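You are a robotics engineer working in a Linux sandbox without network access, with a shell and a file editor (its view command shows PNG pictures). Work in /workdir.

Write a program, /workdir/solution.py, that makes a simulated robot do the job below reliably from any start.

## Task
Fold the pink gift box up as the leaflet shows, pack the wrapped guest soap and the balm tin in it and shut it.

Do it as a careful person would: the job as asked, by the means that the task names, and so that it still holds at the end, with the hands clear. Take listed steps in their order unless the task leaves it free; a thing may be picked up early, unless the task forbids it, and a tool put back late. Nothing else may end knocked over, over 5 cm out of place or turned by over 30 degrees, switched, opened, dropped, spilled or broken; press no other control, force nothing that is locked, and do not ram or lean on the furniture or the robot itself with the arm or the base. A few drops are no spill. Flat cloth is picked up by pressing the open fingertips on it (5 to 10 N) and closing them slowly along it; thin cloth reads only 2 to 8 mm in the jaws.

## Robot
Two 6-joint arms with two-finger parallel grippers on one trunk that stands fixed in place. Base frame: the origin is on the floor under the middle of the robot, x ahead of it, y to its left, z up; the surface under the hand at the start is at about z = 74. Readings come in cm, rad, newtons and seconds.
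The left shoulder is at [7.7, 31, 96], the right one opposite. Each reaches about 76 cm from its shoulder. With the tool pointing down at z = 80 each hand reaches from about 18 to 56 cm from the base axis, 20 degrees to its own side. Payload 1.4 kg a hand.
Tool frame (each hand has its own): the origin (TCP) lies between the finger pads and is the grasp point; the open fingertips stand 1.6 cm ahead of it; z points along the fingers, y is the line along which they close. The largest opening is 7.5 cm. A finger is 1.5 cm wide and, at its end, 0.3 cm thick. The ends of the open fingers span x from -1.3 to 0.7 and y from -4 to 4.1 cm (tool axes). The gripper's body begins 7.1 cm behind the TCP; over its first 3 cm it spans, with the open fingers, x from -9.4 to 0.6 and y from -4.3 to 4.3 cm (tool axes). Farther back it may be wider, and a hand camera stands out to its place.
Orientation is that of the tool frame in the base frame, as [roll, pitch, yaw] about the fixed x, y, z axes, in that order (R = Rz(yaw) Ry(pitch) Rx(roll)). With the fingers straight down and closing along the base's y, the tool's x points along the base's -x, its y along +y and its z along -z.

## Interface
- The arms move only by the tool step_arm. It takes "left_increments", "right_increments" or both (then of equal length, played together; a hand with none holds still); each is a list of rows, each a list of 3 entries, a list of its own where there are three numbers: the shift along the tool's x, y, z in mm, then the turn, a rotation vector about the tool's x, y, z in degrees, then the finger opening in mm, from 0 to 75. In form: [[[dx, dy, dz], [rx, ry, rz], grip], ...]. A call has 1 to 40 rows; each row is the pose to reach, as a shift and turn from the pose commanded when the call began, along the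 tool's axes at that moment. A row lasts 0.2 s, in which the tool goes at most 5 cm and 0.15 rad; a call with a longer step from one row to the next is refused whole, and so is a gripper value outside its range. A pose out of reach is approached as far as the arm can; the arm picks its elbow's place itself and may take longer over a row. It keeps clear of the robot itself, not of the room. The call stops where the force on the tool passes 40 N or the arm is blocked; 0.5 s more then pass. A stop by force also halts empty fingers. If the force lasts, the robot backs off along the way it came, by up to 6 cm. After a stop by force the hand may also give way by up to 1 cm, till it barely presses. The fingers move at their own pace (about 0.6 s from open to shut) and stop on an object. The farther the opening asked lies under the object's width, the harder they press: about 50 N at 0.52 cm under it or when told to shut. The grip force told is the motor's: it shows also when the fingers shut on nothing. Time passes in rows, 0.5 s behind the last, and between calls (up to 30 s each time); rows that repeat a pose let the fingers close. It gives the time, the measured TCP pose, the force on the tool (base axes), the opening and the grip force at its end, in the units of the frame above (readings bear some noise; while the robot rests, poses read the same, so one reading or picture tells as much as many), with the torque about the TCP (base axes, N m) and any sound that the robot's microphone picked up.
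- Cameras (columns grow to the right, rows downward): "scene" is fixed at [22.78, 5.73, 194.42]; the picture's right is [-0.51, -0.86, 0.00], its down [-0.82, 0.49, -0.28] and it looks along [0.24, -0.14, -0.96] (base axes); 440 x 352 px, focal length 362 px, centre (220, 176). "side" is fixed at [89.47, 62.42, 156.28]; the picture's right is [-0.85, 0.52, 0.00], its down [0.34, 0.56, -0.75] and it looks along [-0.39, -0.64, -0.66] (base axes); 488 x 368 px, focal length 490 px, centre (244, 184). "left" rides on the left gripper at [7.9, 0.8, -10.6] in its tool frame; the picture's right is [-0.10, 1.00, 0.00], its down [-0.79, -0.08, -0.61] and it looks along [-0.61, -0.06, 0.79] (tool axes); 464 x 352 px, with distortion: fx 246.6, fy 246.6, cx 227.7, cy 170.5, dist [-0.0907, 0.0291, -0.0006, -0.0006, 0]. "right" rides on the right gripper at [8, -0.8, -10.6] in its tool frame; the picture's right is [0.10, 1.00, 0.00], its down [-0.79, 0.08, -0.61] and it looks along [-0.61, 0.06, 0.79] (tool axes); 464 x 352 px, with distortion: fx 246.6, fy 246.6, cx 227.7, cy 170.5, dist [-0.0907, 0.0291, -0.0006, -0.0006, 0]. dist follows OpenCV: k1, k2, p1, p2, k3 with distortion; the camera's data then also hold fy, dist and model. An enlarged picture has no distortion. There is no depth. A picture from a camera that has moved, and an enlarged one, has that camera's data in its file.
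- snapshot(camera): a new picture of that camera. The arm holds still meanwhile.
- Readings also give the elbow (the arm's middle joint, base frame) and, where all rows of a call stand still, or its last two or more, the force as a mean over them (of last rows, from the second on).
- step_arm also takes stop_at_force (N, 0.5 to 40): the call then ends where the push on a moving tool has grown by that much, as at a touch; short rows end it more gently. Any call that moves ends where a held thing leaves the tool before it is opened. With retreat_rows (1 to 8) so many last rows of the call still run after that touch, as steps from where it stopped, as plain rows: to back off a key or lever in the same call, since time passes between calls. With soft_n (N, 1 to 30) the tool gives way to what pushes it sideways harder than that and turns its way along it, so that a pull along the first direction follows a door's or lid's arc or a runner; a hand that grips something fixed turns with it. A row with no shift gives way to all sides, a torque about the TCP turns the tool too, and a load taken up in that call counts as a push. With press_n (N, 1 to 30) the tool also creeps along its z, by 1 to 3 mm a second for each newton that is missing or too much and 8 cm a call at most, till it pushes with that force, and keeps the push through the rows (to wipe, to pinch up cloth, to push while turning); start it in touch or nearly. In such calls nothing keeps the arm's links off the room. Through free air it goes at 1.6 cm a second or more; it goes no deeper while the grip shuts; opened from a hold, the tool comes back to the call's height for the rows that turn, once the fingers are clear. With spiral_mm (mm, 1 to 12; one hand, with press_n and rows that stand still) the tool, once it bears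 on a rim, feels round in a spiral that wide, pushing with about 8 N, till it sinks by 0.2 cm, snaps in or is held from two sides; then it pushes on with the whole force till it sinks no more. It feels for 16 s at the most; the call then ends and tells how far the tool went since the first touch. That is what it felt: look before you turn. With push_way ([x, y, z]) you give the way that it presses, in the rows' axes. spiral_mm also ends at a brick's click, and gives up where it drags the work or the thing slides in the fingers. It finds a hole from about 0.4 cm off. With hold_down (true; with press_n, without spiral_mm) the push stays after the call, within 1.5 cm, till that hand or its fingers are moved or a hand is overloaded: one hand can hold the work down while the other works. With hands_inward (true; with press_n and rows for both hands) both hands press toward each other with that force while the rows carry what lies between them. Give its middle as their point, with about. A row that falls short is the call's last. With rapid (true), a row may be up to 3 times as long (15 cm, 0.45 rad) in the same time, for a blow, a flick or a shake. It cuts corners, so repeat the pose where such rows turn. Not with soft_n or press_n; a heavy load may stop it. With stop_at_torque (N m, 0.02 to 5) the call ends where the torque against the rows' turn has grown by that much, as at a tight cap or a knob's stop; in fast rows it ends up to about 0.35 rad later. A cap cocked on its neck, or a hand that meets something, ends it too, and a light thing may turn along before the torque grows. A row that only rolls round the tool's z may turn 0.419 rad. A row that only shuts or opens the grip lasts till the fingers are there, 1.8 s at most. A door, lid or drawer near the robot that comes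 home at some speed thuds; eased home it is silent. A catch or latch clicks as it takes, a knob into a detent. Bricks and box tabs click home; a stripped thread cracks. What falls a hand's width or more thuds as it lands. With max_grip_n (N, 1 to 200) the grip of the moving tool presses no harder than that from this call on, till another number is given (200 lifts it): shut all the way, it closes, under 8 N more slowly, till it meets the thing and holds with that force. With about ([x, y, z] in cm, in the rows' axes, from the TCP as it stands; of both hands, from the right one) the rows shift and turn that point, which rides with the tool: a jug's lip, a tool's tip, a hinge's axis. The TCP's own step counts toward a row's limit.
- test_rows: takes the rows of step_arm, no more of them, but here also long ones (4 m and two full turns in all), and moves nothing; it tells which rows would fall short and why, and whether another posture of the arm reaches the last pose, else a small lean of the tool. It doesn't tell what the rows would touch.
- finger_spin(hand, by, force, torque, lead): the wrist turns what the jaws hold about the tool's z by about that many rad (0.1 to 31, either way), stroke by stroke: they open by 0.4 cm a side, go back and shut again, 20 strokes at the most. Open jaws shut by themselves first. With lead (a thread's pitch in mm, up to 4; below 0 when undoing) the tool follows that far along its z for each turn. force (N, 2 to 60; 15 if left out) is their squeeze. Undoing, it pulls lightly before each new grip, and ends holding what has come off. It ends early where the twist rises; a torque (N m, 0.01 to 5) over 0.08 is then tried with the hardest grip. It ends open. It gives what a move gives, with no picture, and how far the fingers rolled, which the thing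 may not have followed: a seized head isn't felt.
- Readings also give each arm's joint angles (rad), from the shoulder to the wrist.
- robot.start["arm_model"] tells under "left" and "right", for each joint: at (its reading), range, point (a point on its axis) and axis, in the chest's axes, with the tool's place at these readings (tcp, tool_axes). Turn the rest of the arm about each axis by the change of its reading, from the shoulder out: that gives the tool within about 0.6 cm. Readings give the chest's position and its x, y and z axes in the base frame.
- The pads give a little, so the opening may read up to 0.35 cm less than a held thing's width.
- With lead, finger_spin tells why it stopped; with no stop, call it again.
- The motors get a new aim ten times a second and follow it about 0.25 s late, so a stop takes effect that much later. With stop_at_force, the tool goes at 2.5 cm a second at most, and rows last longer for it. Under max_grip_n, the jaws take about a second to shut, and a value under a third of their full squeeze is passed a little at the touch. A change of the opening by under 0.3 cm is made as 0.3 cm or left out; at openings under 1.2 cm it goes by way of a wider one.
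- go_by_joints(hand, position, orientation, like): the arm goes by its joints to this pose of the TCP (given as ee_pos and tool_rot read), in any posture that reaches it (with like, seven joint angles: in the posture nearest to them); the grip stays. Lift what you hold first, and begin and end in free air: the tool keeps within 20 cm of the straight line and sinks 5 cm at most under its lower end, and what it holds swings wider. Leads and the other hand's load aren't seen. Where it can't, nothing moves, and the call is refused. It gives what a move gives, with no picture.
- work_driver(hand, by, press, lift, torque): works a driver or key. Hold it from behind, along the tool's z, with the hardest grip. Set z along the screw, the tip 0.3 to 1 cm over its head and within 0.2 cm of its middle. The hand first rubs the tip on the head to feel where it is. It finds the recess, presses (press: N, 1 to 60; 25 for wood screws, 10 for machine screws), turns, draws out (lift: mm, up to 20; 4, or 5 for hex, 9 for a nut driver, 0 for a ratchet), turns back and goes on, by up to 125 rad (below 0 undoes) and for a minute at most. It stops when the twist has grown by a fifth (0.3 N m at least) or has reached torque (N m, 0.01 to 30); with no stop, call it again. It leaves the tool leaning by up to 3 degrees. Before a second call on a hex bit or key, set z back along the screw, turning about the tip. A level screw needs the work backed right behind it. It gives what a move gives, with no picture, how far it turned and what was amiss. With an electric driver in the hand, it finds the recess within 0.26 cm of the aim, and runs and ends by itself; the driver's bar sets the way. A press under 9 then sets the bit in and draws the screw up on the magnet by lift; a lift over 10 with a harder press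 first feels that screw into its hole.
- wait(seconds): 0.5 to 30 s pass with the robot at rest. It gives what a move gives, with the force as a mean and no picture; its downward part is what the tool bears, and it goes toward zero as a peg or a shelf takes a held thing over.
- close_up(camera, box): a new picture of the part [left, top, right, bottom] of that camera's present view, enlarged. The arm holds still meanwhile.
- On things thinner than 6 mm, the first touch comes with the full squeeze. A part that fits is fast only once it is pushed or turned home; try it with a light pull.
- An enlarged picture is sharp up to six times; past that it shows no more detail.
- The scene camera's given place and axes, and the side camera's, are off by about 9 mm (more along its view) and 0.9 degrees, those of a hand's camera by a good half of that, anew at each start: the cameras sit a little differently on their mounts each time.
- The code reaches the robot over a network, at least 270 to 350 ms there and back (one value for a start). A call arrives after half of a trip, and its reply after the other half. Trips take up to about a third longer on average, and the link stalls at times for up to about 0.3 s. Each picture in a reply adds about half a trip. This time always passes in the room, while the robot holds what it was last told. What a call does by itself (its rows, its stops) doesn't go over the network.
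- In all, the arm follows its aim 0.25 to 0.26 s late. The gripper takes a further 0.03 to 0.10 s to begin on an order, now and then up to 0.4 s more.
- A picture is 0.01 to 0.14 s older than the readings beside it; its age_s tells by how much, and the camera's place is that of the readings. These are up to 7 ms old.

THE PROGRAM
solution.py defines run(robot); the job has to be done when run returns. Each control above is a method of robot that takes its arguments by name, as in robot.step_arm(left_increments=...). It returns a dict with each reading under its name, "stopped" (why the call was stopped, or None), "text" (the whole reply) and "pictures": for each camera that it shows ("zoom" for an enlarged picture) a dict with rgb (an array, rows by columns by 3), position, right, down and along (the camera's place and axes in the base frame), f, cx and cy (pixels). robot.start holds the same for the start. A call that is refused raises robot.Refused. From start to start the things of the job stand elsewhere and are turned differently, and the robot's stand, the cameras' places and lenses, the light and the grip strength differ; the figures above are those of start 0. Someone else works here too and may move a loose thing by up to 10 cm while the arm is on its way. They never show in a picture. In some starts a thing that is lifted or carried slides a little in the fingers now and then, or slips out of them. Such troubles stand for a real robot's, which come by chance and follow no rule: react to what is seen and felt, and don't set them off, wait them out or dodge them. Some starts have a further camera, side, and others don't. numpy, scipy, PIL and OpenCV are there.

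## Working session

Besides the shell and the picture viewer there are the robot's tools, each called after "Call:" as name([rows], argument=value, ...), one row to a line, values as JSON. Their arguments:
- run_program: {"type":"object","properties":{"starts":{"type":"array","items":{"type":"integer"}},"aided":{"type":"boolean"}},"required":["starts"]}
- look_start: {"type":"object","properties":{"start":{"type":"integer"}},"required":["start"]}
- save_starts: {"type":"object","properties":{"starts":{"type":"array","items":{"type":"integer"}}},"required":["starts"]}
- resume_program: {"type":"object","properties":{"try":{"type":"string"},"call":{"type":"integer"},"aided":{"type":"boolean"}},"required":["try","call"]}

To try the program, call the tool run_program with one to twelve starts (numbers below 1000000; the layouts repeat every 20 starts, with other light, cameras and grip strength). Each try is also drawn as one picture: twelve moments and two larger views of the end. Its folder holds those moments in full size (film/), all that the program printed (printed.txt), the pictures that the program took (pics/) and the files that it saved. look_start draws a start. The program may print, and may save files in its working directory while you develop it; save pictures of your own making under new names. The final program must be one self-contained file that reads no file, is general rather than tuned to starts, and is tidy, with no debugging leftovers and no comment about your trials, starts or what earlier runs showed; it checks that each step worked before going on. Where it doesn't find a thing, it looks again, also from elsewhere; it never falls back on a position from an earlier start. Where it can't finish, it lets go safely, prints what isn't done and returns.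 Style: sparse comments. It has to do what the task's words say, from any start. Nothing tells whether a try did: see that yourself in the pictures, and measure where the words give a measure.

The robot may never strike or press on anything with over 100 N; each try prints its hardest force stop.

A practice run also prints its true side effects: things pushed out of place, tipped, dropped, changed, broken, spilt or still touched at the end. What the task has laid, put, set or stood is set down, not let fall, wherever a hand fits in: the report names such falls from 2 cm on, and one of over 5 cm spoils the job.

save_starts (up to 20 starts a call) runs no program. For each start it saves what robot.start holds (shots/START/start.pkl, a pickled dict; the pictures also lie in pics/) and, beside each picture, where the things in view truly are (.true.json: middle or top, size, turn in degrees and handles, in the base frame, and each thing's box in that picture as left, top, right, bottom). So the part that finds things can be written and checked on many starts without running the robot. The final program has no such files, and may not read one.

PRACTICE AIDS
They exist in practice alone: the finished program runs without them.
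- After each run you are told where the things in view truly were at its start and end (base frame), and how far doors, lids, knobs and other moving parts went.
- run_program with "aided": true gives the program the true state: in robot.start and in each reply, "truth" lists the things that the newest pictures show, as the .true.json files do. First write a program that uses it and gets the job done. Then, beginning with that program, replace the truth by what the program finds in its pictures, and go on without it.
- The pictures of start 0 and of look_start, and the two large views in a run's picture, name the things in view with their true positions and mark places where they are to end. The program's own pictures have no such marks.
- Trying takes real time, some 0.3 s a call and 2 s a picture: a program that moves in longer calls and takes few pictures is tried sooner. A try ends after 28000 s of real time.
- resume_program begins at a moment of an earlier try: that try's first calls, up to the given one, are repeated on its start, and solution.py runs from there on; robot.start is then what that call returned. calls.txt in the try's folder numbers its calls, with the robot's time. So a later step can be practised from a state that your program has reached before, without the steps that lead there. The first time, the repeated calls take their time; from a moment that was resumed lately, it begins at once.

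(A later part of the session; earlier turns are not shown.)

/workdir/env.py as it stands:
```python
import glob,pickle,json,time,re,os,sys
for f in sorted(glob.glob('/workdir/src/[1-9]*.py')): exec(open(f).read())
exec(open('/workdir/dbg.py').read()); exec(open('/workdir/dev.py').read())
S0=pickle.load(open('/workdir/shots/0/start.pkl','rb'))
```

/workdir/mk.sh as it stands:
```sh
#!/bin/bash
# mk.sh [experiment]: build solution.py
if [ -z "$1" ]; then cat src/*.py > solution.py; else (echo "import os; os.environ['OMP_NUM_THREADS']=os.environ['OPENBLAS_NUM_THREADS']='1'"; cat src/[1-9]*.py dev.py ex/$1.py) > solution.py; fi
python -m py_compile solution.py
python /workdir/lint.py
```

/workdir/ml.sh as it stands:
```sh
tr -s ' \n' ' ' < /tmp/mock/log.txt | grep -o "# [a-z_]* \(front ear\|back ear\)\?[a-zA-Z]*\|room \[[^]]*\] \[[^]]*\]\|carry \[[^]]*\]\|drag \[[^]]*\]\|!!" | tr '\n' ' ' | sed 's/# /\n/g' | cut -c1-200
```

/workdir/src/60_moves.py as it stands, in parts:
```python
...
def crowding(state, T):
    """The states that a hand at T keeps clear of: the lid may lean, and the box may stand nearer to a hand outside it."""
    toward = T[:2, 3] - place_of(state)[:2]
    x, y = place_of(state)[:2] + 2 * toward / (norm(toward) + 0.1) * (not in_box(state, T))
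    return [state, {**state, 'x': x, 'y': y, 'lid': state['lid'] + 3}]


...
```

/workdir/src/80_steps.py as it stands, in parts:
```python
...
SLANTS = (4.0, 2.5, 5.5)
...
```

```bash
cd /workdir
sleep 150; cat /tmp/mock_out.txt | tail; ./ml.sh | tail -22; pgrep -f mock.py
```

```text
DONE None t=640 n=771 cpu=264 {('fold_wing', 'wingL'): 2, ('fold_wing', 'wingR'): 2}
769 t638]

raise_wall front drag [ 43. -19. -50.] room [0.6 2.4 0.5 0.9] [1. 1.6 0.5 1. ] 
crease_wall front room [1.1 2.4 1.8 1. ] [1.7 2.4 1.3 1.1] 
fold_ear front earL carry [ 38. -21. 0.] room [2.8 1.2 2. 0.7] [2.4 3.3 1.3 2.5] 
fold_ear back earL room [1.2 2.6 1.9 0.4] [0.6 0.6 2. 0.6] 
fold_ear front earR room [1.7 1.6 2. 1.1] [1.1 2.3 1.5 1.5] 
fold_ear back earR carry [ 40. -15. 0.] room [1.4 3.4 1.9 0.3] [0.9 1.6 1.9 0.6] 
raise_side outerL room [2.4 3.9 1.3 0.9] [1.4 1.5 1.2 0.8] 
roll_side innerL room [0.7 2.1 2. 0.3] [1.9 3.9 1.3 1.6] 
lock_side topL 
raise_side outerR room [1.1 3.4 1. 1.4] [0.9 1.6 0.9 0.6] 
roll_side innerR room [1.1 2.2 2. 0.2] [1.2 2.9 0.9 2.7] 
lock_side topR 
pack tin 
pack soap 
fold_wing wingL room [1.4 2.3 0.7 2.7] [1.5 3.7 1.1 1.9] 
fold_wing wingL room [2.6 3.9 2. 1.4] [1.1 3.8 1.1 1.8] 
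fold_wing wingR carry [ 42. -11. -12.] room [1.4 3.6 2. 1.7] [1.1 4. 0.8 1.5] 
fold_wing wingR room [1.6 3.2 2. 1.5] [1.8 3.5 1.9 1.3] 
lower_lid lid carry [ 40. -14. 0.] room [1.1 1.1 2. 0.8] [1.1 4.9 2. 1.1] 
crease_tuck tuck room [1.6 1.1 2. 1.3] [1. 5.5 0.9 2.8] 
tuck_in tuck room [1.9 1.9 2. 1.9] [1. 5.5 1.2 2.8] 
press_lid lid 
```

```bash
cd /workdir && ./mk.sh full && rm -rf src_093 && cp -r src src_093 && wc -l solution.py && ls runs | tail -3
```

```text
2720 solution.py
092_start34
092_start38
092_start39
```

Call:
run_program(starts=[34,39,36,24,26,25], aided=true)

```text
start 34: the program ran to its end; ended at 2189 s after 1019 calls; force stops 0; side effects: child tee was pushed out of place; picture: runs/094_start34/film.png
truly, at the start (base frame, cm): pink gift box middle [32.6, -4.4, 74.2], turned -64.0 degrees; wrapped guest soap middle [40.0, 24.5, 75.4], turned 108.0 degrees; pink gift box inside top [33.0, -4.3, 74.3], turned -64.0 degrees; balm tin middle [37.1, 33.4, 75.3], turned 108.0 degrees; pink gift box front wall middle [24.5, -8.4, 74.2], turned to 0.0 degrees (shut 90.0, open 0.0); pink gift box left front ear middle [19.7, 1.5, 74.1], turned to 0.0 degrees (shut 90.0, open 0.0); pink gift box left outer wall middle [27.2, 6.5, 74.2], turned to 0.0 degrees (shut 90.0, open 0.0); pink gift box left wall top middle [25.5, 9.9, 74.2], turned to 0.0 degrees (shut 90.0, open 0.0); pink gift box back wall middle [40.7, -0.4, 74.2], turned to 0.1 degrees (shut 90.0, open 0.0); pink gift box left back ear middle [35.7, 9.4, 74.2], turned to -0.0 degrees (shut 90.0, open 0.0); pink gift box right front ear middle [29.5, -18.3, 74.2], turned to -0.0 degrees (shut 90.0, open 0.0); pink gift box left inner wall middle [23.9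, 13.2, 74.2], turned to 0.0 degrees (shut 90.0, open 0.0); pink gift box right outer wall middle [38.1, -15.4, 74.2], turned to -0.0 degrees (shut 90.0, open 0.0); bamboo tray middle [38.7, 28.5, 74.6], turned 108.0 degrees; pink gift box right back ear middle [45.5, -10.3, 74.2], turned to -0.0 degrees (shut 90.0, open 0.0); pink gift box right wall top middle [39.7, -18.8, 74.2], turned to 0.0 degrees (shut 90.0, open 0.0)
truly, at the end (base frame, cm): pink gift box middle [41.9, -9.0, 74.1], turned -101.0 degrees; wrapped guest soap middle [42.2, -6.4, 75.3], turned 79.0 degrees; balm tin middle [41.2, -12.9, 75.2], turned 57.0 degrees; bamboo tray middle [38.7, 28.5, 74.6], turned 108.0 degrees; pink gift box right wall top middle [40.4, -17.4, 81.0], turned to 90.3 degrees (shut 90.0, open 0.0); pink gift box right outer wall middle [40.3, -17.7, 77.6], turned to 89.6 degrees (shut 90.0, open 0.0); pink gift box right inner wall middle [40.4, -17.0, 77.6], turned to 89.1 degrees (shut 90.0, open 0.0); pink gift box right back ear middle [43.4, -18.0, 77.4], turned to 89.5 degrees (shut 90.0, open 0.0); pink gift box right lid wing middle [40.7, -16.6, 78.2], turned to 89.1 degrees (shut 90.0, open 0.0); pink gift box lid middle [42.0, -9.0, 80.7], turned to 91.5 degrees (shut 90.0, open 0.0); pink gift box front wall middle [36.3, -8.0, 77.5], turned to 89.4 degrees (shut 90.0, open 0.0); pink gift box tuck flap middle [36.6, -8.0, 77.4], turned to 88.1 degrees (shut 90.0, open 0.0); pink gift box back wall middle [47.4, -10.1, 77.6], turned to 90.9 degrees (shut 90.0, open 0.0)
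truly, parts that move: pink gift box front wall turns from 90 (shut) to 0 (open) degrees: 0 at the start, 0 to 142.4 on the way, 89.4 at the end; pink gift box left front ear turns from 90 (shut) to 0 (open) degrees: 0 at the start, -13 to 169.4 on the way, 89.5 at the end; pink gift box left outer wall turns from 90 (shut) to 0 (open) degrees: 0 at the start, -1 to 93.1 on the way, 89.6 at the end; pink gift box left wall top turns from 90 (shut) to 0 (open) degrees: 0 at the start, 0 to 99.2 on the way, 88.2 at the end; pink gift box back wall turns from 90 (shut) to 0 (open) degrees: 0.1 at the start, 0 to 154.3 on the way, 90.9 at the end; pink gift box left back ear turns from 90 (shut) to 0 (open) degrees: -0 at the start, -52.8 to 170 on the way, 89.5 at the end; pink gift box right front ear turns from 90 (shut) to 0 (open) degrees: -0 at the start, -13 to 168.4 on the way, 89.5 at the end; pink gift box left inner wall turns from 90 (shut) to 0 (open) degrees: 0 at the start, 0 to 110.9 on the way, 91.2 at the end
DONE None t=2189 n=1019 cpu=358 {('fold_wing', 'wingL'): 2, ('fold_wing', 'wingR'): 2}

start 39: the program ran to its end; ended at 2214 s after 960 calls; force stops 0; side effects: none; picture: runs/094_start39/film.png
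truly, at the start (base frame, cm): pink gift box middle [32.8, -13.7, 74.1], turned -96.0 degrees; wrapped guest soap middle [46.9, 30.3, 75.4], turned -140.0 degrees; pink gift box inside top [33.2, -13.7, 74.3], turned -96.0 degrees; balm tin middle [39.7, 24.2, 75.3], turned -140.0 degrees; pink gift box right inner wall middle [30.9, -33.3, 74.1], turned to 0.0 degrees (shut 90.0, open 0.0); pink gift box right wall top middle [31.2, -29.6, 74.1], turned to 0.0 degrees (shut 90.0, open 0.0); pink gift box right outer wall middle [31.6, -25.9, 74.1], turned to -0.0 degrees (shut 90.0, open 0.0); pink gift box right front ear middle [22.8, -23.8, 74.1], turned to -0.0 degrees (shut 90.0, open 0.0); pink gift box right back ear middle [40.6, -25.5, 74.1], turned to 0.0 degrees (shut 90.0, open 0.0); bamboo tray middle [43.7, 27.6, 74.6], turned -140.0 degrees; pink gift box right lid wing middle [49.6, -25.6, 74.1], turned to 0.0 degrees (shut 90.0, open 0.0); pink gift box front wall middle [23.8, -12.8, 74.1], turned to 0.0 degrees (shut 90.0, open 0.0); pink gift box back wall middle [41.8, -14.6, 74.1], turned to -0.0 degrees (shut 90.0, open 0.0)
truly, at the end (base frame, cm): pink gift box middle [36.7, -7.8, 74.1], turned -89.0 degrees; wrapped guest soap middle [36.3, -5.1, 75.3], turned -179.0 degrees; pink gift box inside top [37.1, -7.8, 74.3], turned -89.0 degrees; balm tin middle [36.4, -11.7, 75.2], turned -177.0 degrees; bamboo tray middle [43.7, 27.6, 74.6], turned -140.0 degrees; pink gift box right wall top middle [36.8, -16.3, 81.0], turned to 90.0 degrees (shut 90.0, open 0.0); pink gift box right outer wall middle [36.8, -16.7, 77.6], turned to 89.6 degrees (shut 90.0, open 0.0); pink gift box right front ear middle [33.6, -16.4, 77.4], turned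 to 89.5 degrees (shut 90.0, open 0.0); pink gift box right inner wall middle [36.8, -16.0, 77.6], turned to 89.4 degrees (shut 90.0, open 0.0); pink gift box right lid wing middle [36.9, -15.6, 78.2], turned to 89.1 degrees (shut 90.0, open 0.0); pink gift box right back ear middle [39.9, -16.3, 77.4], turned to 89.5 degrees (shut 90.0, open 0.0); pink gift box lid middle [36.7, -7.8, 80.7], turned to 91.5 degrees (shut 90.0, open 0.0); pink gift box front wall middle [31.0, -7.9, 77.5], turned to 89.3 degrees (shut 90.0, open 0.0); pink gift box tuck flap middle [31.3, -7.9, 77.4], turned to 88.1 degrees (shut 90.0, open 0.0)
truly, parts that move: pink gift box right inner wall turns from 90 (shut) to 0 (open) degrees: 0 at the start, -0.1 to 109.6 on the way, 89.4 at the end; pink gift box right wall top turns from 90 (shut) to 0 (open) degrees: 0 at the start, 0 to 99.6 on the way, 90 at the end; pink gift box right outer wall turns from 90 (shut) to 0 (open) degrees: -0 at the start, -0 to 90.4 on the way, 89.6 at the end; pink gift box right front ear turns from 90 (shut) to 0 (open) degrees: -0 at the start, -19.8 to 164.2 on the way, 89.5 at the end; pink gift box right back ear turns from 90 (shut) to 0 (open) degrees: 0 at the start, -52.4 to 168.4 on the way, 89.5 at the end; pink gift box right lid wing turns from 90 (shut) to 0 (open) degrees: 0 at the start, 0 to 166.4 on the way, 89.1 at the end; pink gift box front wall turns from 90 (shut) to 0 (open) degrees: 0 at the start, 0 to 145.2 on the way, 89.3 at the end; pink gift box back wall turns from 90 (shut) to 0 (open) degrees: -0 at the start, -0 to 154.1 on the way, 90.9 at the end
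DONE None t=2213 n=960 cpu=425 {('fold_wing', 'wingL'): 2, ('fold_wing', 'wingR'): 2}

start 36: the program ran to its end; ended at 2069 s after 931 calls; force stops 0; side effects: none; picture: runs/094_start36/film.png
truly, at the start (base frame, cm): pink gift box middle [37.0, -4.3, 74.1], turned -55.0 degrees; wrapped guest soap middle [39.6, 35.7, 75.4], turned -132.0 degrees; pink gift box inside top [37.3, -4.1, 74.3], turned -55.0 degrees; balm tin middle [33.3, 28.8, 75.3], turned -132.0 degrees; pink gift box front wall middle [29.6, -9.5, 74.1], turned to 0.0 degrees (shut 90.0, open 0.0); pink gift box left front ear middle [23.4, -0.4, 74.1], turned to -0.0 degrees (shut 90.0, open 0.0); pink gift box left outer wall middle [30.0, 5.7, 74.1], turned to -0.0 degrees (shut 90.0, open 0.0); pink gift box left wall top middle [27.8, 8.8, 74.1], turned to 0.0 degrees (shut 90.0, open 0.0); pink gift box left inner wall middle [25.7, 11.8, 74.1], turned to 0.0 degrees (shut 90.0, open 0.0); pink gift box right front ear middle [36.0, -18.4, 74.1], turned to -0.0 degrees (shut 90.0, open 0.0); pink gift box left back ear middle [38.0, 9.8, 74.1], turned to 0.0 degrees (shut 90.0, open 0.0); pink gift box back wall middle [44.4, 0.9, 74.1], turned to -0.0 degrees (shut 90.0, open 0.0); pink gift box right outer wall middle [44.0, -14.3, 74.1], turned to -0.0 degrees (shut 90.0, open 0.0); bamboo tray middle [36.8, 32.6, 74.6], turned -132.0 degrees; pink gift box right wall top middle [46.2, -17.4, 74.1], turned to 0.0 degrees (shut 90.0, open 0.0); pink gift box right back ear middle [50.6, -8.2, 74.1], turned to 0.0 degrees (shut 90.0, open 0.0)
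truly, at the end (base frame, cm): pink gift box middle [40.1, -13.8, 74.1], turned -99.0 degrees; wrapped guest soap middle [40.4, -10.7, 75.3], turned 170.0 degrees; pink gift box inside top [40.5, -13.9, 74.3], turned -99.0 degrees; balm tin middle [39.5, -17.5, 75.2], turned 139.0 degrees; bamboo tray middle [36.8, 32.6, 74.6], turned -132.0 degrees; pink gift box right wall top middle [38.7, -22.2, 81.0], turned to 90.0 degrees (shut 90.0, open 0.0); pink gift box right outer wall middle [38.7, -22.6, 77.6], turned to 89.6 degrees (shut 90.0, open 0.0); pink gift box right front ear middle [35.6, -21.7, 77.4], turned to 89.5 degrees (shut 90.0, open 0.0); pink gift box right inner wall middle [38.8, -21.9, 77.6], turned to 89.4 degrees (shut 90.0, open 0.0); pink gift box right lid wing middle [39.0, -21.5, 78.2], turned to 89.1 degrees (shut 90.0, open 0.0); pink gift box right back ear middle [41.7, -22.7, 77.4], turned to 89.5 degrees (shut 90.0, open 0.0); pink gift box lid middle [40.2, -13.8, 80.7], turned to 91.5 degrees (shut 90.0, open 0.0); pink gift box front wall middle [34.5, -12.9, 77.5], turned to 89.4 degrees (shut 90.0, open 0.0); pink gift box tuck flap middle [34.8, -12.9, 77.4], turned to 88.1 degrees (shut 90.0, open 0.0); pink gift box back wall middle [45.6, -14.8, 77.6], turned to 90.9 degrees (shut 90.0, open 0.0)
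truly, parts that move: pink gift box front wall turns from 90 (shut) to 0 (open) degrees: 0 at the start, 0 to 143.3 on the way, 89.4 at the end; pink gift box left front ear turns from 90 (shut) to 0 (open) degrees: -0 at the start, -14.8 to 166.7 on the way, 89.5 at the end; pink gift box left outer wall turns from 90 (shut) to 0 (open) degrees: -0 at the start, -0 to 93.7 on the way, 89.6 at the end; pink gift box left wall top turns from 90 (shut) to 0 (open) degrees: 0 at the start, -0.1 to 99.2 on the way, 89.9 at the end; pink gift box left inner wall turns from 90 (shut) to 0 (open) degrees: 0 at the start, 0 to 111.4 on the way, 89.5 at the end; pink gift box right front ear turns from 90 (shut) to 0 (open) degrees: -0 at the start, -14.8 to 168.5 on the way, 89.5 at the end; pink gift box left back ear turns from 90 (shut) to 0 (open) degrees: 0 at the start, -52.6 to 172 on the way, 89.5 at the end; pink gift box back wall turns from 90 (shut) to 0 (open) degrees: -0 at the start, -0 to 154.3 on the way, 90.9 at the end
DONE None t=2069 n=931 cpu=279 {('fold_wing', 'wingL'): 2, ('fold_wing', 'wingR'): 2}

start 24: the program ran to its end; ended at 2177 s after 970 calls; force stops 0; side effects: none; picture: runs/094_start24/film.png
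truly, at the start (base frame, cm): pink gift box middle [32.2, -17.3, 74.1], turned -93.0 degrees; wrapped guest soap middle [43.8, 26.1, 75.4], turned -95.0 degrees; pink gift box inside top [32.6, -17.4, 74.3], turned -93.0 degrees; balm tin middle [43.0, 16.8, 75.3], turned -95.0 degrees; pink gift box front wall middle [23.1, -16.9, 74.1], turned to -0.0 degrees (shut 90.0, open 0.0); pink gift box left outer wall middle [32.7, -5.1, 74.1], turned to -0.0 degrees (shut 90.0, open 0.0); pink gift box left front ear middle [23.8, -5.9, 74.1], turned to -0.0 degrees (shut 90.0, open 0.0); pink gift box back wall middle [41.2, -17.8, 74.1], turned to -0.0 degrees (shut 90.0, open 0.0); pink gift box left wall top middle [32.9, -1.4, 74.1], turned to 0.0 degrees (shut 90.0, open 0.0); pink gift box left back ear middle [41.6, -6.8, 74.1], turned to 0.0 degrees (shut 90.0, open 0.0); pink gift box right outer wall middle [31.6, -29.6, 74.1], turned to -0.0 degrees (shut 90.0, open 0.0); pink gift box right front ear middle [22.7, -27.9, 74.1], turned to -0.0 degrees (shut 90.0, open 0.0); pink gift box left inner wall middle [33.1, 2.3, 74.1], turned to 0.0 degrees (shut 90.0, open 0.0); pink gift box right back ear middle [40.5, -28.8, 74.1], turned to 0.0 degrees (shut 90.0, open 0.0); pink gift box right wall top middle [31.4, -33.3, 74.1], turned to 0.0 degrees (shut 90.0, open 0.0); pink gift box lid middle [50.1, -18.2, 74.1], turned to -0.0 degrees (shut 90.0, open 0.0)
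truly, at the end (base frame, cm): pink gift box middle [37.8, -8.8, 74.1], turned -104.0 degrees; pink gift box inside top [38.2, -8.9, 74.3], turned -104.0 degrees; pink gift box right wall top middle [35.7, -17.1, 80.9], turned to 90.5 degrees (shut 90.0, open 0.0); bamboo tray middle [43.4, 22.0, 74.6], turned -95.0 degrees; pink gift box right outer wall middle [35.6, -17.4, 77.6], turned to 89.6 degrees (shut 90.0, open 0.0); pink gift box right back ear middle [38.7, -17.8, 77.4], turned to 89.5 degrees (shut 90.0, open 0.0); pink gift box right inner wall middle [35.8, -16.7, 77.6], turned to 88.9 degrees (shut 90.0, open 0.0); pink gift box right lid wing middle [36.1, -16.4, 78.2], turned to 89.1 degrees (shut 90.0, open 0.0); pink gift box right front ear middle [32.6, -16.3, 77.4], turned to 89.5 degrees (shut 90.0, open 0.0); pink gift box lid middle [37.8, -8.8, 80.7], turned to 91.4 degrees (shut 90.0, open 0.0); pink gift box back wall middle [43.2, -10.2, 77.6], turned to 91.0 degrees (shut 90.0, open 0.0); pink gift box tuck flap middle [32.6, -7.5, 77.4], turned to 88.2 degrees (shut 90.0, open 0.0); pink gift box front wall middle [32.3, -7.4, 77.5], turned to 89.3 degrees (shut 90.0, open 0.0)
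truly, parts that move: pink gift box front wall turns from 90 (shut) to 0 (open) degrees: -0 at the start, -0 to 143.7 on the way, 89.3 at the end; pink gift box left outer wall turns from 90 (shut) to 0 (open) degrees: -0 at the start, -0 to 92.4 on the way, 89.6 at the end; pink gift box left front ear turns from 90 (shut) to 0 (open) degrees: -0 at the start, -16.9 to 171.5 on the way, 89.5 at the end; pink gift box back wall turns from 90 (shut) to 0 (open) degrees: -0 at the start, -0 to 150.7 on the way, 91 at the end; pink gift box left wall top turns from 90 (shut) to 0 (open) degrees: 0 at the start, 0 to 99.1 on the way, 89.6 at the end; pink gift box left back ear turns from 90 (shut) to 0 (open) degrees: 0 at the start, -38.8 to 172 on the way, 89.5 at the end; pink gift box right outer wall turns from 90 (shut) to 0 (open) degrees: -0 at the start, -0 to 90.4 on the way, 89.6 at the end; pink gift box right front ear turns from 90 (shut) to 0 (open) degrees: -0 at the start, -16.9 to 161.8 on the way, 89.5 at the end
DONE None t=2177 n=970 cpu=348 {('fold_wing', 'wingL'): 2, ('fold_wing', 'wingR'): 2}

start 26: the program ran to its end; ended at 2038 s after 924 calls; force stops 0; side effects: none; picture: runs/094_start26/film.png
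truly, at the start (base frame, cm): pink gift box middle [40.6, -14.0, 74.1], turned -119.0 degrees; wrapped guest soap middle [56.9, 24.0, 75.4], turned -146.0 degrees; pink gift box inside top [40.9, -14.2, 74.3], turned -119.0 degrees; balm tin middle [49.1, 18.8, 75.3], turned -146.0 degrees; pink gift box right front ear middle [27.4, -19.2, 74.1], turned to -0.0 degrees (shut 90.0, open 0.0); pink gift box front wall middle [32.7, -9.5, 74.1], turned to 0.0 degrees (shut 90.0, open 0.0); pink gift box right outer wall middle [34.5, -24.6, 74.1], turned to -0.0 degrees (shut 90.0, open 0.0); pink gift box right wall top middle [32.7, -27.9, 74.1], turned to 0.0 degrees (shut 90.0, open 0.0); pink gift box right inner wall middle [30.9, -31.1, 74.1], turned to 0.0 degrees (shut 90.0, open 0.0); pink gift box left front ear middle [38.2, 0.0, 74.1], turned to -0.0 degrees (shut 90.0, open 0.0); pink gift box right back ear middle [42.9, -27.9, 74.1], turned to 0.0 degrees (shut 90.0, open 0.0); pink gift box back wall middle [48.5, -18.4, 74.1], turned to -0.0 degrees (shut 90.0, open 0.0); pink gift box left outer wall middle [46.6, -3.3, 74.1], turned to -0.0 degrees (shut 90.0, open 0.0); pink gift box left wall top middle [48.4, -0.1, 74.1], turned to 0.0 degrees (shut 90.0, open 0.0); pink gift box left back ear middle [53.7, -8.8, 74.1], turned to 0.0 degrees (shut 90.0, open 0.0); pink gift box left inner wall middle [50.2, 3.1, 74.1], turned to 0.0 degrees (shut 90.0, open 0.0)
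truly, at the end (base frame, cm): pink gift box middle [37.2, -14.1, 74.1], turned -99.0 degrees; wrapped guest soap middle [37.2, -11.2, 75.3], turned 172.0 degrees; pink gift box inside top [37.6, -14.2, 74.3], turned -99.0 degrees; balm tin middle [36.6, -18.1, 75.2], turned 144.0 degrees; pink gift box right wall top middle [35.8, -22.5, 81.0], turned to 89.7 degrees (shut 90.0, open 0.0); pink gift box right outer wall middle [35.8, -22.9, 77.6], turned to 89.6 degrees (shut 90.0, open 0.0); pink gift box right back ear middle [38.9, -23.0, 77.4], turned to 89.5 degrees (shut 90.0, open 0.0); pink gift box right lid wing middle [36.1, -21.8, 78.2], turned to 89.1 degrees (shut 90.0, open 0.0); pink gift box right inner wall middle [35.9, -22.2, 77.6], turned to 89.7 degrees (shut 90.0, open 0.0); pink gift box right front ear middle [32.7, -22.0, 77.4], turned to 89.5 degrees (shut 90.0, open 0.0); pink gift box lid middle [37.2, -14.1, 80.7], turned to 91.4 degrees (shut 90.0, open 0.0); pink gift box back wall middle [42.7, -15.0, 77.6], turned to 91.0 degrees (shut 90.0, open 0.0); pink gift box tuck flap middle [31.8, -13.3, 77.4], turned to 88.2 degrees (shut 90.0, open 0.0); pink gift box front wall middle [31.5, -13.2, 77.5], turned to 89.3 degrees (shut 90.0, open 0.0); bamboo tray middle [53.4, 21.7, 74.6], turned -146.0 degrees; pink gift box left wall top middle [38.5, -5.7, 80.9], turned to 92.2 degrees (shut 90.0, open 0.0)
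truly, parts that move: pink gift box right front ear turns from 90 (shut) to 0 (open) degrees: -0 at the start, -16.2 to 163.1 on the way, 89.5 at the end; pink gift box front wall turns from 90 (shut) to 0 (open) degrees: 0 at the start, 0 to 143.8 on the way, 89.3 at the end; pink gift box right outer wall turns from 90 (shut) to 0 (open) degrees: -0 at the start, -0 to 90.4 on the way, 89.6 at the end; pink gift box right wall top turns from 90 (shut) to 0 (open) degrees: 0 at the start, -0.1 to 99.6 on the way, 89.7 at the end; pink gift box right inner wall turns from 90 (shut) to 0 (open) degrees: 0 at the start, -0.1 to 107.3 on the way, 89.7 at the end; pink gift box left front ear turns from 90 (shut) to 0 (open) degrees: -0 at the start, -16.2 to 166.9 on the way, 89.5 at the end; pink gift box right back ear turns from 90 (shut) to 0 (open) degrees: 0 at the start, -48.8 to 167.6 on the way, 89.5 at the end; pink gift box back wall turns from 90 (shut) to 0 (open) degrees: -0 at the start, -0 to 152.9 on the way, 91 at the end
DONE None t=2037 n=924 cpu=289 {('fold_wing', 'wingL'): 2, ('fold_wing', 'wingR'): 2}

start 25: the program ran to its end; ended at 2251 s after 974 calls; force stops 0; side effects: none; picture: runs/094_start25/film.png
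truly, at the start (base frame, cm): pink gift box middle [32.2, -15.2, 74.1], turned -122.0 degrees; wrapped guest soap middle [35.4, 25.9, 75.4], turned -94.0 degrees; pink gift box inside top [32.5, -15.4, 74.3], turned -122.0 degrees; balm tin middle [34.7, 16.5, 75.3], turned -94.0 degrees; pink gift box front wall middle [24.5, -10.4, 74.1], turned to 0.0 degrees (shut 90.0, open 0.0); pink gift box left outer wall middle [38.7, -4.9, 74.1], turned to -0.0 degrees (shut 90.0, open 0.0); pink gift box left front ear middle [30.5, -1.1, 74.1], turned to -0.0 degrees (shut 90.0, open 0.0); pink gift box back wall middle [39.8, -20.1, 74.1], turned to -0.0 degrees (shut 90.0, open 0.0); pink gift box left wall top middle [40.7, -1.7, 74.1], turned to 0.0 degrees (shut 90.0, open 0.0); pink gift box left back ear middle [45.6, -10.7, 74.1], turned to 0.0 degrees (shut 90.0, open 0.0); pink gift box right front ear middle [18.7, -19.7, 74.1], turned to -0.0 degrees (shut 90.0, open 0.0); pink gift box right outer wall middle [25.6, -25.5, 74.1], turned to -0.0 degrees (shut 90.0, open 0.0); pink gift box left inner wall middle [42.7, 1.4, 74.1], turned to 0.0 degrees (shut 90.0, open 0.0); pink gift box right back ear middle [33.8, -29.3, 74.1], turned to 0.0 degrees (shut 90.0, open 0.0); pink gift box right wall top middle [23.6, -28.7, 74.1], turned to 0.0 degrees (shut 90.0, open 0.0); pink gift box lid middle [47.3, -24.8, 74.1], turned to -0.0 degrees (shut 90.0, open 0.0)
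truly, at the end (base frame, cm): pink gift box middle [37.0, -9.3, 74.1], turned -102.0 degrees; wrapped guest soap middle [36.9, -6.2, 75.3], turned 167.0 degrees; pink gift box inside top [37.4, -9.4, 74.3], turned -102.0 degrees; balm tin middle [35.9, -12.8, 75.2], turned -84.0 degrees; bamboo tray middle [35.1, 21.7, 74.6], turned -94.0 degrees; pink gift box right wall top middle [35.2, -17.6, 81.0], turned to 90.3 degrees (shut 90.0, open 0.0); pink gift box right outer wall middle [35.1, -18.0, 77.6], turned to 89.6 degrees (shut 90.0, open 0.0); pink gift box right back ear middle [38.2, -18.3, 77.4], turned to 89.5 degrees (shut 90.0, open 0.0); pink gift box right inner wall middle [35.3, -17.3, 77.6], turned to 89.1 degrees (shut 90.0, open 0.0); pink gift box right lid wing middle [35.5, -16.9, 78.2], turned to 89.1 degrees (shut 90.0, open 0.0); pink gift box right front ear middle [32.1, -16.9, 77.4], turned to 89.5 degrees (shut 90.0, open 0.0); pink gift box lid middle [37.1, -9.3, 80.7], turned to 91.5 degrees (shut 90.0, open 0.0); pink gift box back wall middle [42.5, -10.5, 77.6], turned to 91.0 degrees (shut 90.0, open 0.0); pink gift box tuck flap middle [31.8, -8.2, 77.4], turned to 88.2 degrees (shut 90.0, open 0.0); pink gift box front wall middle [31.5, -8.1, 77.5], turned to 89.3 degrees (shut 90.0, open 0.0)
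truly, parts that move: pink gift box front wall turns from 90 (shut) to 0 (open) degrees: 0 at the start, 0 to 141.9 on the way, 89.3 at the end; pink gift box left outer wall turns from 90 (shut) to 0 (open) degrees: -0 at the start, -0.7 to 91.6 on the way, 89.6 at the end; pink gift box left front ear turns from 90 (shut) to 0 (open) degrees: -0 at the start, -12 to 167.4 on the way, 89.5 at the end; pink gift box back wall turns from 90 (shut) to 0 (open) degrees: -0 at the start, -0 to 155.8 on the way, 91 at the end; pink gift box left wall top turns from 90 (shut) to 0 (open) degrees: 0 at the start, 0 to 99.2 on the way, 90.3 at the end; pink gift box left back ear turns from 90 (shut) to 0 (open) degrees: 0 at the start, -58 to 171.9 on the way, 89.5 at the end; pink gift box right front ear turns from 90 (shut) to 0 (open) degrees: -0 at the start, -12 to 162.5 on the way, 89.5 at the end; pink gift box right outer wall turns from 90 (shut) to 0 (open) degrees: -0 at the start, -0.1 to 90.4 on the way, 89.6 at the end
DONE None t=2251 n=974 cpu=354 {('fold_wing', 'wingL'): 2, ('fold_wing', 'wingR'): 2}
```

```bash
cd /workdir && ./lg.py '094:34' - 200 | head -40; ls runs/094_start34 runs/094_start34/film | head -60 | tr '\n' ' '
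```

```text
== 094_start34
cal x=32.1 y=-4.2 yaw=26.6 gauge [-0.51 -0.09 0 0 0 0.01] n 49 pull_free blank  => x=30.6 y=-5.7 yaw=31.0 [n65]
raise_wall back drag [39 -15 -100]  => x=31.7 y=-17.5 yaw=-6.0 [n80]
drag [39 -15 -100]  => x=33.0 yaw=-46.8 [n95]
drag [39 -15 -100]  => x=36.4 y=-20.3 yaw=-69.2 [n111]
drag [39 -15 -100]  => x=37.8 y=-15.4 yaw=-95.1 [n124]
r1.0/2.2 ~93>41 lag0.9  => back=41 lid=10 [n165]
crease_wall back r1.2/0.9 ~138>138 lag0.7 143 lag0.8 ~147/10>148/-9 lag0.5 ~154>90 lag1.2  => back=90 lid=-8 tuck=-1 beL=-25 beR=-25 x=38.2 y=-13.5 [n209]
raise_wall front drag [43 -19 -50]  => back=70 beL=-19 beR=-15 wR=-2 x=41.2 y=-17.1 yaw=-57.1 [n224]
r0.5/1.0 ~92>45 lag1.6  => front=45 back=74 beR=-19 yaw=-58.7 [n265]
crease_wall front r1.3/1.2 ~136>136 lag2.1 140 lag1.7 ~142>84 lag1.8 err297 UNCLEAR0.07  => front=84 feR=-1 x=42.7 y=-19.6 [n305]
fold_ear front earL carry [38 -21 0]  => back=77 x=38.6 y=-20.6 yaw=0.0 [n320]
r1.0/1.4 ~169>88 lag0.9  => feL=88 [n349]
fold_ear back earL r1.0/0.2 ~170>91 lag1.3  => back=73 beL=88 [n379]
fold_ear front earR r1.1/1.4 ~168>89 lag0.8  => feR=87 [n408]
fold_ear back earR carry [36 -15 0]  => x=36.3 y=-15.6 [n426]
r0.9/0.2 ~164>98 lag0.5  => front=79 back=71 beR=86 [n456]
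raise_side outerL r1.3/1.2 ~93>46 lag0.9  => oL=45 [n496]
roll_side innerL r0.8/0.6 MOVED [-0.3 0.1 0.1] err [-0.2 0 -0.6] ~45/1/1>45/1/1 lag0.8 ~90/94/68>90/94/68 [525]>> stopped in row 2 (left hand): the held thing left the tool 89/75/96 lag1.8 [530]>> h => front=89 back=91 lid=-7 oL=90 tL=81 iL=98 [n542]
lock_side topL  => tL=88 iL=91 [n562]
raise_side outerR r0.6/0.8 ~90>45 lag1.0  => oR=45 tR=7 [n603]
roll_side innerR r0.8/0.8 ~90/80/88>90/80/88 lag0.9 [624]>> heard: click, click  => feR=90 beR=90 oR=90 tR=80 iR=99 [n634]
lock_side topR  => tR=91 iR=89 [n654]
pack tin spot [0.1 0] spot [-0.2 0]  => [n683]
spot [-0.2 0.2]  => [n694]
pack soap spot [-0.1 -0.1] spot [0.1 -0.1]  => x=35.4 yaw=1.9 [n721]
spot [-0.1 0.2] spot [-0.2 0.2]  => [n735]
fold_wing wingL r0.9/1.7 1 lag0.2 ~104>52 lag0.9  => wL=52 [n762]
fold_wing wingL r1.1/1.4 ~170>94 lag0.7  => lid=-10 wL=89 [n791]
fold_wing wingR carry [42 -8 -12] err806 UNCLEAR0.18 err812 UNCLEAR0.19 err818 UNCLEAR0.19 err824 UNCLEAR0.18  => x=41.6 y=-8.7 yaw=-11.5 [n824]
r0.9/1.6 -1 lag0.1 ~103>52 lag0.5 err851 UNCLEAR0.19 err857 UNCLEAR0.19 err863 UNCLEAR0.19 err869 UNCLEAR0.19  => wR=52 [n869]
fold_wing wingR r1.5/1.4 ~167>90 lag0.4 err896 UNCLEAR0.19 err902 UNCLEAR0.19 err908 UNCLEAR0.19 err914 UNCLEAR0.19  => wR=87 [n914]
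lower_lid lid r1.0/0.8 ~85/4>47/2 lag0.7  => back=91 lid=47 tuck=2 wR=88 [n942]
crease_tuck tuck r0.8/1.0 ~80/75>49/52 lag0.4  => back=89 lid=49 tuck=52 [n973]
tuck_in tuck r0.7/1.4 ~65/114>78/99 lag2.1 91/88 92/88 92/88 92/88 92/88 lag2.9  => front=89 back=91 lid=92 tuck=88 [n1002]
press_lid lid ~92/88>92/88 lag0.7  => [n1017]
 => 
runs/094_start34: calls.txt ck_0049.key ck_0049.pkl ck_0065.key ck_0065.pkl ck_0080.key ck_0080.pkl ck_0095.key ck_0095.pkl ck_0111.key ck_0111.pkl ck_0124.key ck_0124.pkl ck_0165.key ck_0165.pkl ck_0209.key ck_0209.pkl ck_0224.key ck_0224.pkl ck_0265.key ck_0265.pkl ck_0305.key ck_0305.pkl ck_0320.key ck_0320.pkl ck_0349.key ck_0349.pkl ck_0379.key ck_0379.pkl ck_0408.key ck_0408.pkl ck_0426.key ck_0426.pkl ck_0456.key ck_0456.pkl ck_0496.key ck_0496.pkl ck_0542.key ck_0542.pkl ck_0562.key ck_0562.pkl ck_0603.key ck_0603.pkl ck_0634.key ck_0634.pkl ck_0654.key ck_0654.pkl ck_0683.key ck_0683.pkl ck_0694.key ck_0694.pkl ck_0721.key ck_0721.pkl ck_0735.key ck_0735.pkl ck_0762.key ck_0762.pkl ck_0791.key ck_0791.pkl 
```

View /workdir/runs/094_start34/film.png

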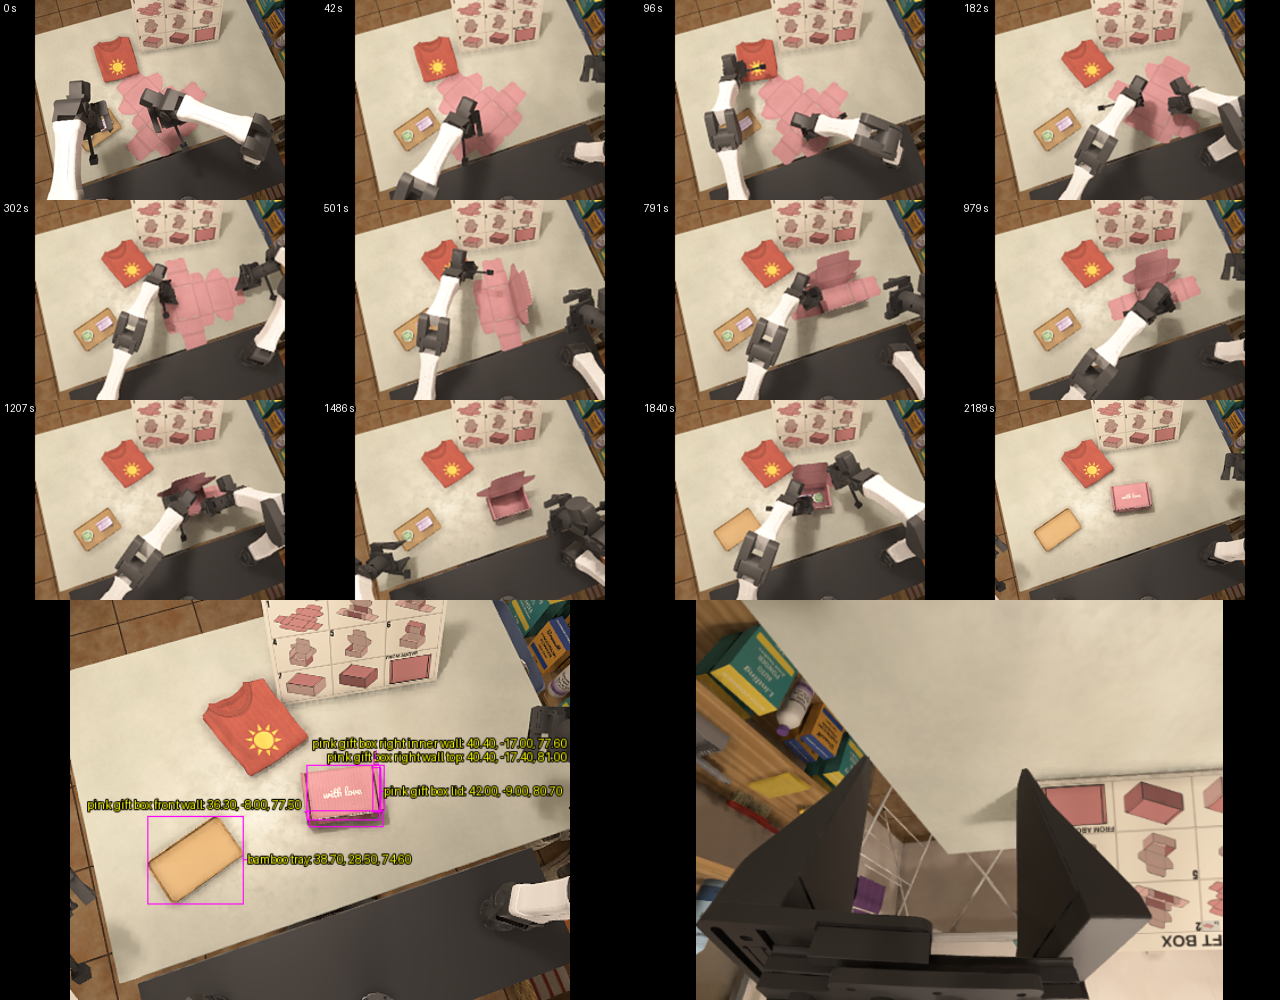

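```bash
cd /workdir && sed -n '/# pull_free/,/# raise_wall/p' runs/094_start34/log.txt | cut -c1-300 | head -30; cat tq.sh; awk '$1>=52 && $1<=62' runs/094_start34/trace.txt | cut -c1-420; ls runs/094_start34/pics | sed -n 20,50p | tr '\n' ' '
```

```text
# pull_free blank 
  => x=30.6 y=-5.7 yaw=31.0 [n65 t108]
# raise_wall back drag [  39.  -15. -100.] 
#!/bin/sh
# tq.sh RUN a b side(L/R) hand(left/right)
python3 - "$@" <<'P'
import sys,re,glob
d=glob.glob('/workdir/runs/'+sys.argv[1]+'*')[0]; a,b=int(sys.argv[2]),int(sys.argv[3]); keys=sys.argv[4].split(','); hand=sys.argv[5]
for l in open(d+'/trace.txt'):
    n=int(l.split()[0])
    if a<=n<=b:
        head=l.split('|')[0].replace('back ear','be').replace('front ear','fe'); v=dict(re.findall(r'(\w+)=(\S+)',head))
        h=[p for p in l.split('|') if p.strip().startswith(hand)][0].strip()[len(hand):]
        print(n,' '.join(f'{k[:2]}{v.get(k,0)}' for k in keys),re.sub(' +',' ',h))
P
52 85 step_arm x=32.6 y=-4.4 yaw=26.4 | soap [40.  24.5 75.4] 108 |  tin [37.1 33.4 75.3] 108 | left w0.00 g39 [68.4 16.4 79.9] | right w0.00 g40 [32.4 -3.9 80.3]
53 87 step_arm x=32.6 y=-4.4 yaw=26.4 | soap [40.  24.5 75.4] 108 |  tin [37.1 33.4 75.3] 108 | left w0.00 g39 [68.4 16.4 79.9] | right w0.00 g40 [32.5 -4.  78.4]
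54 87 close_up x=32.6 y=-4.4 yaw=26.4 | soap [40.  24.5 75.4] 108 |  tin [37.1 33.4 75.3] 108 | left w0.00 g0 [0] | right w0.00 g0 [0]
55 89 step_arm x=32.6 y=-4.4 yaw=26.4 | soap [40.  24.5 75.4] 108 |  tin [37.1 33.4 75.3] 108 | left w0.00 g39 [68.7 16.5 77.1] | right w0.00 g40 [32.5 -4.  78.4]
56 96 step_arm x=31.0 y=-5.9 yaw=30.4 | soap [40.  24.5 75.4] 108 |  tin [37.1 33.4 75.3] 108 | left w0.00 g39 [68.7 16.4 77.1] | right w0.00 g40 [26.8 -8.6 78.6]
57 97 step_arm x=31.0 y=-5.9 yaw=30.4 | soap [40.  24.5 75.4] 108 |  tin [37.1 33.4 75.3] 108 | left w0.00 g39 [68.2 16.4 78.6] | right w0.00 g40 [26.8 -8.6 78.6]
58 97 close_up x=31.0 y=-5.9 yaw=30.4 | soap [40.  24.5 75.4] 108 |  tin [37.1 33.4 75.3] 108 | left w0.00 g0 [0] | right w0.00 g0 [0]
59 102 step_arm x=31.0 y=-5.9 yaw=30.4 | soap [40.  24.5 75.4] 108 |  tin [37.1 33.4 75.3] 108 | left w7.47 g0 [25.4 18.5 99.2] | right w0.00 g40 [26.8 -8.6 78.6]
60 104 step_arm x=31.0 y=-5.9 yaw=30.4 | soap [40.  24.5 75.4] 108 |  tin [37.1 33.4 75.3] 108 | left w7.47 g0 [25.2 18.6 99.6] | right w0.00 g40 [26.8 -8.6 78.6]
61 105 step_arm x=31.0 y=-5.9 yaw=30.4 | soap [40.  24.5 75.4] 108 |  tin [37.1 33.4 75.3] 108 | left w7.47 g0 [25.2 18.7 99.7] | right w0.00 g40 [26.8 -8.6 78.6]
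62 108 step_arm x=31.0 y=-5.9 yaw=30.4 | soap [40.  24.5 75.4] 108 |  tin [37.1 33.4 75.3] 108 | left w7.47 g0 [25.2 18.7 99.7] | right w7.47 g0 [ 22.8 -24.7 103.3]
009_zoom.png 010_zoom.json 010_zoom.png 012_zoom.json 012_zoom.png 015_right.json 015_right.png 016_zoom.json 016_zoom.png 018_right.json 018_right.png 021_right.json 021_right.png 023_right.json 023_right.png 026_right.json 026_right.png 028_right.json 028_right.png 031_zoom.json 031_zoom.png 033_left.json 033_left.png 035_zoom.json 035_zoom.png 036_zoom.json 036_zoom.png 037_zoom.json 037_zoom.png 039_zoom.json 039_zoom.png 
```

```bash
cd /workdir && ls runs/094_start34/pics | grep png | sed -n 20,45p | tr '\n' ' '; ls runs/094_start34/film; python - <<'EOF'
import cv2,glob,numpy as np
fs=['054_zoom','058_zoom','063_zoom','064_left','065_right','068_zoom','073_zoom']
ims=[]
for f in sorted(glob.glob('/workdir/runs/094_start34/pics/*.png')):
    n=int(f.split('/')[-1].split('_')[0])
    if 46<=n<=80: 
        im=cv2.imread(f); im=cv2.resize(im,(420,330)); cv2.putText(im,f.split('/')[-1],(5,20),0,0.6,(0,255,255),2); ims.append(im)
ims=ims[:12]
while len(ims)%3: ims.append(np.zeros_like(ims[0]))
cv2.imwrite('/workdir/v/a.png',np.vstack([np.hstack(ims[i:i+3]) for i in range(0,len(ims),3)]))
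EOF
```

```text
031_zoom.png 033_left.png 035_zoom.png 036_zoom.png 037_zoom.png 039_zoom.png 042_left.png 043_zoom.png 045_left.png 048_left.png 050_left.png 053_left.png 055_left.png 058_zoom.png 059_scene.png 066_zoom.png 071_zoom.png 078_zoom.png 079_left.png 080_right.png 088_zoom.png 091_zoom.png 097_zoom.png 098_left.png 099_right.png 1002_zoom.png 00_0s.png
01_42s.png
02_96s.png
03_182s.png
04_302s.png
05_501s.png
06_791s.png
07_979s.png
08_1207s.png
09_1486s.png
10_1840s.png
11_2189s.png
```

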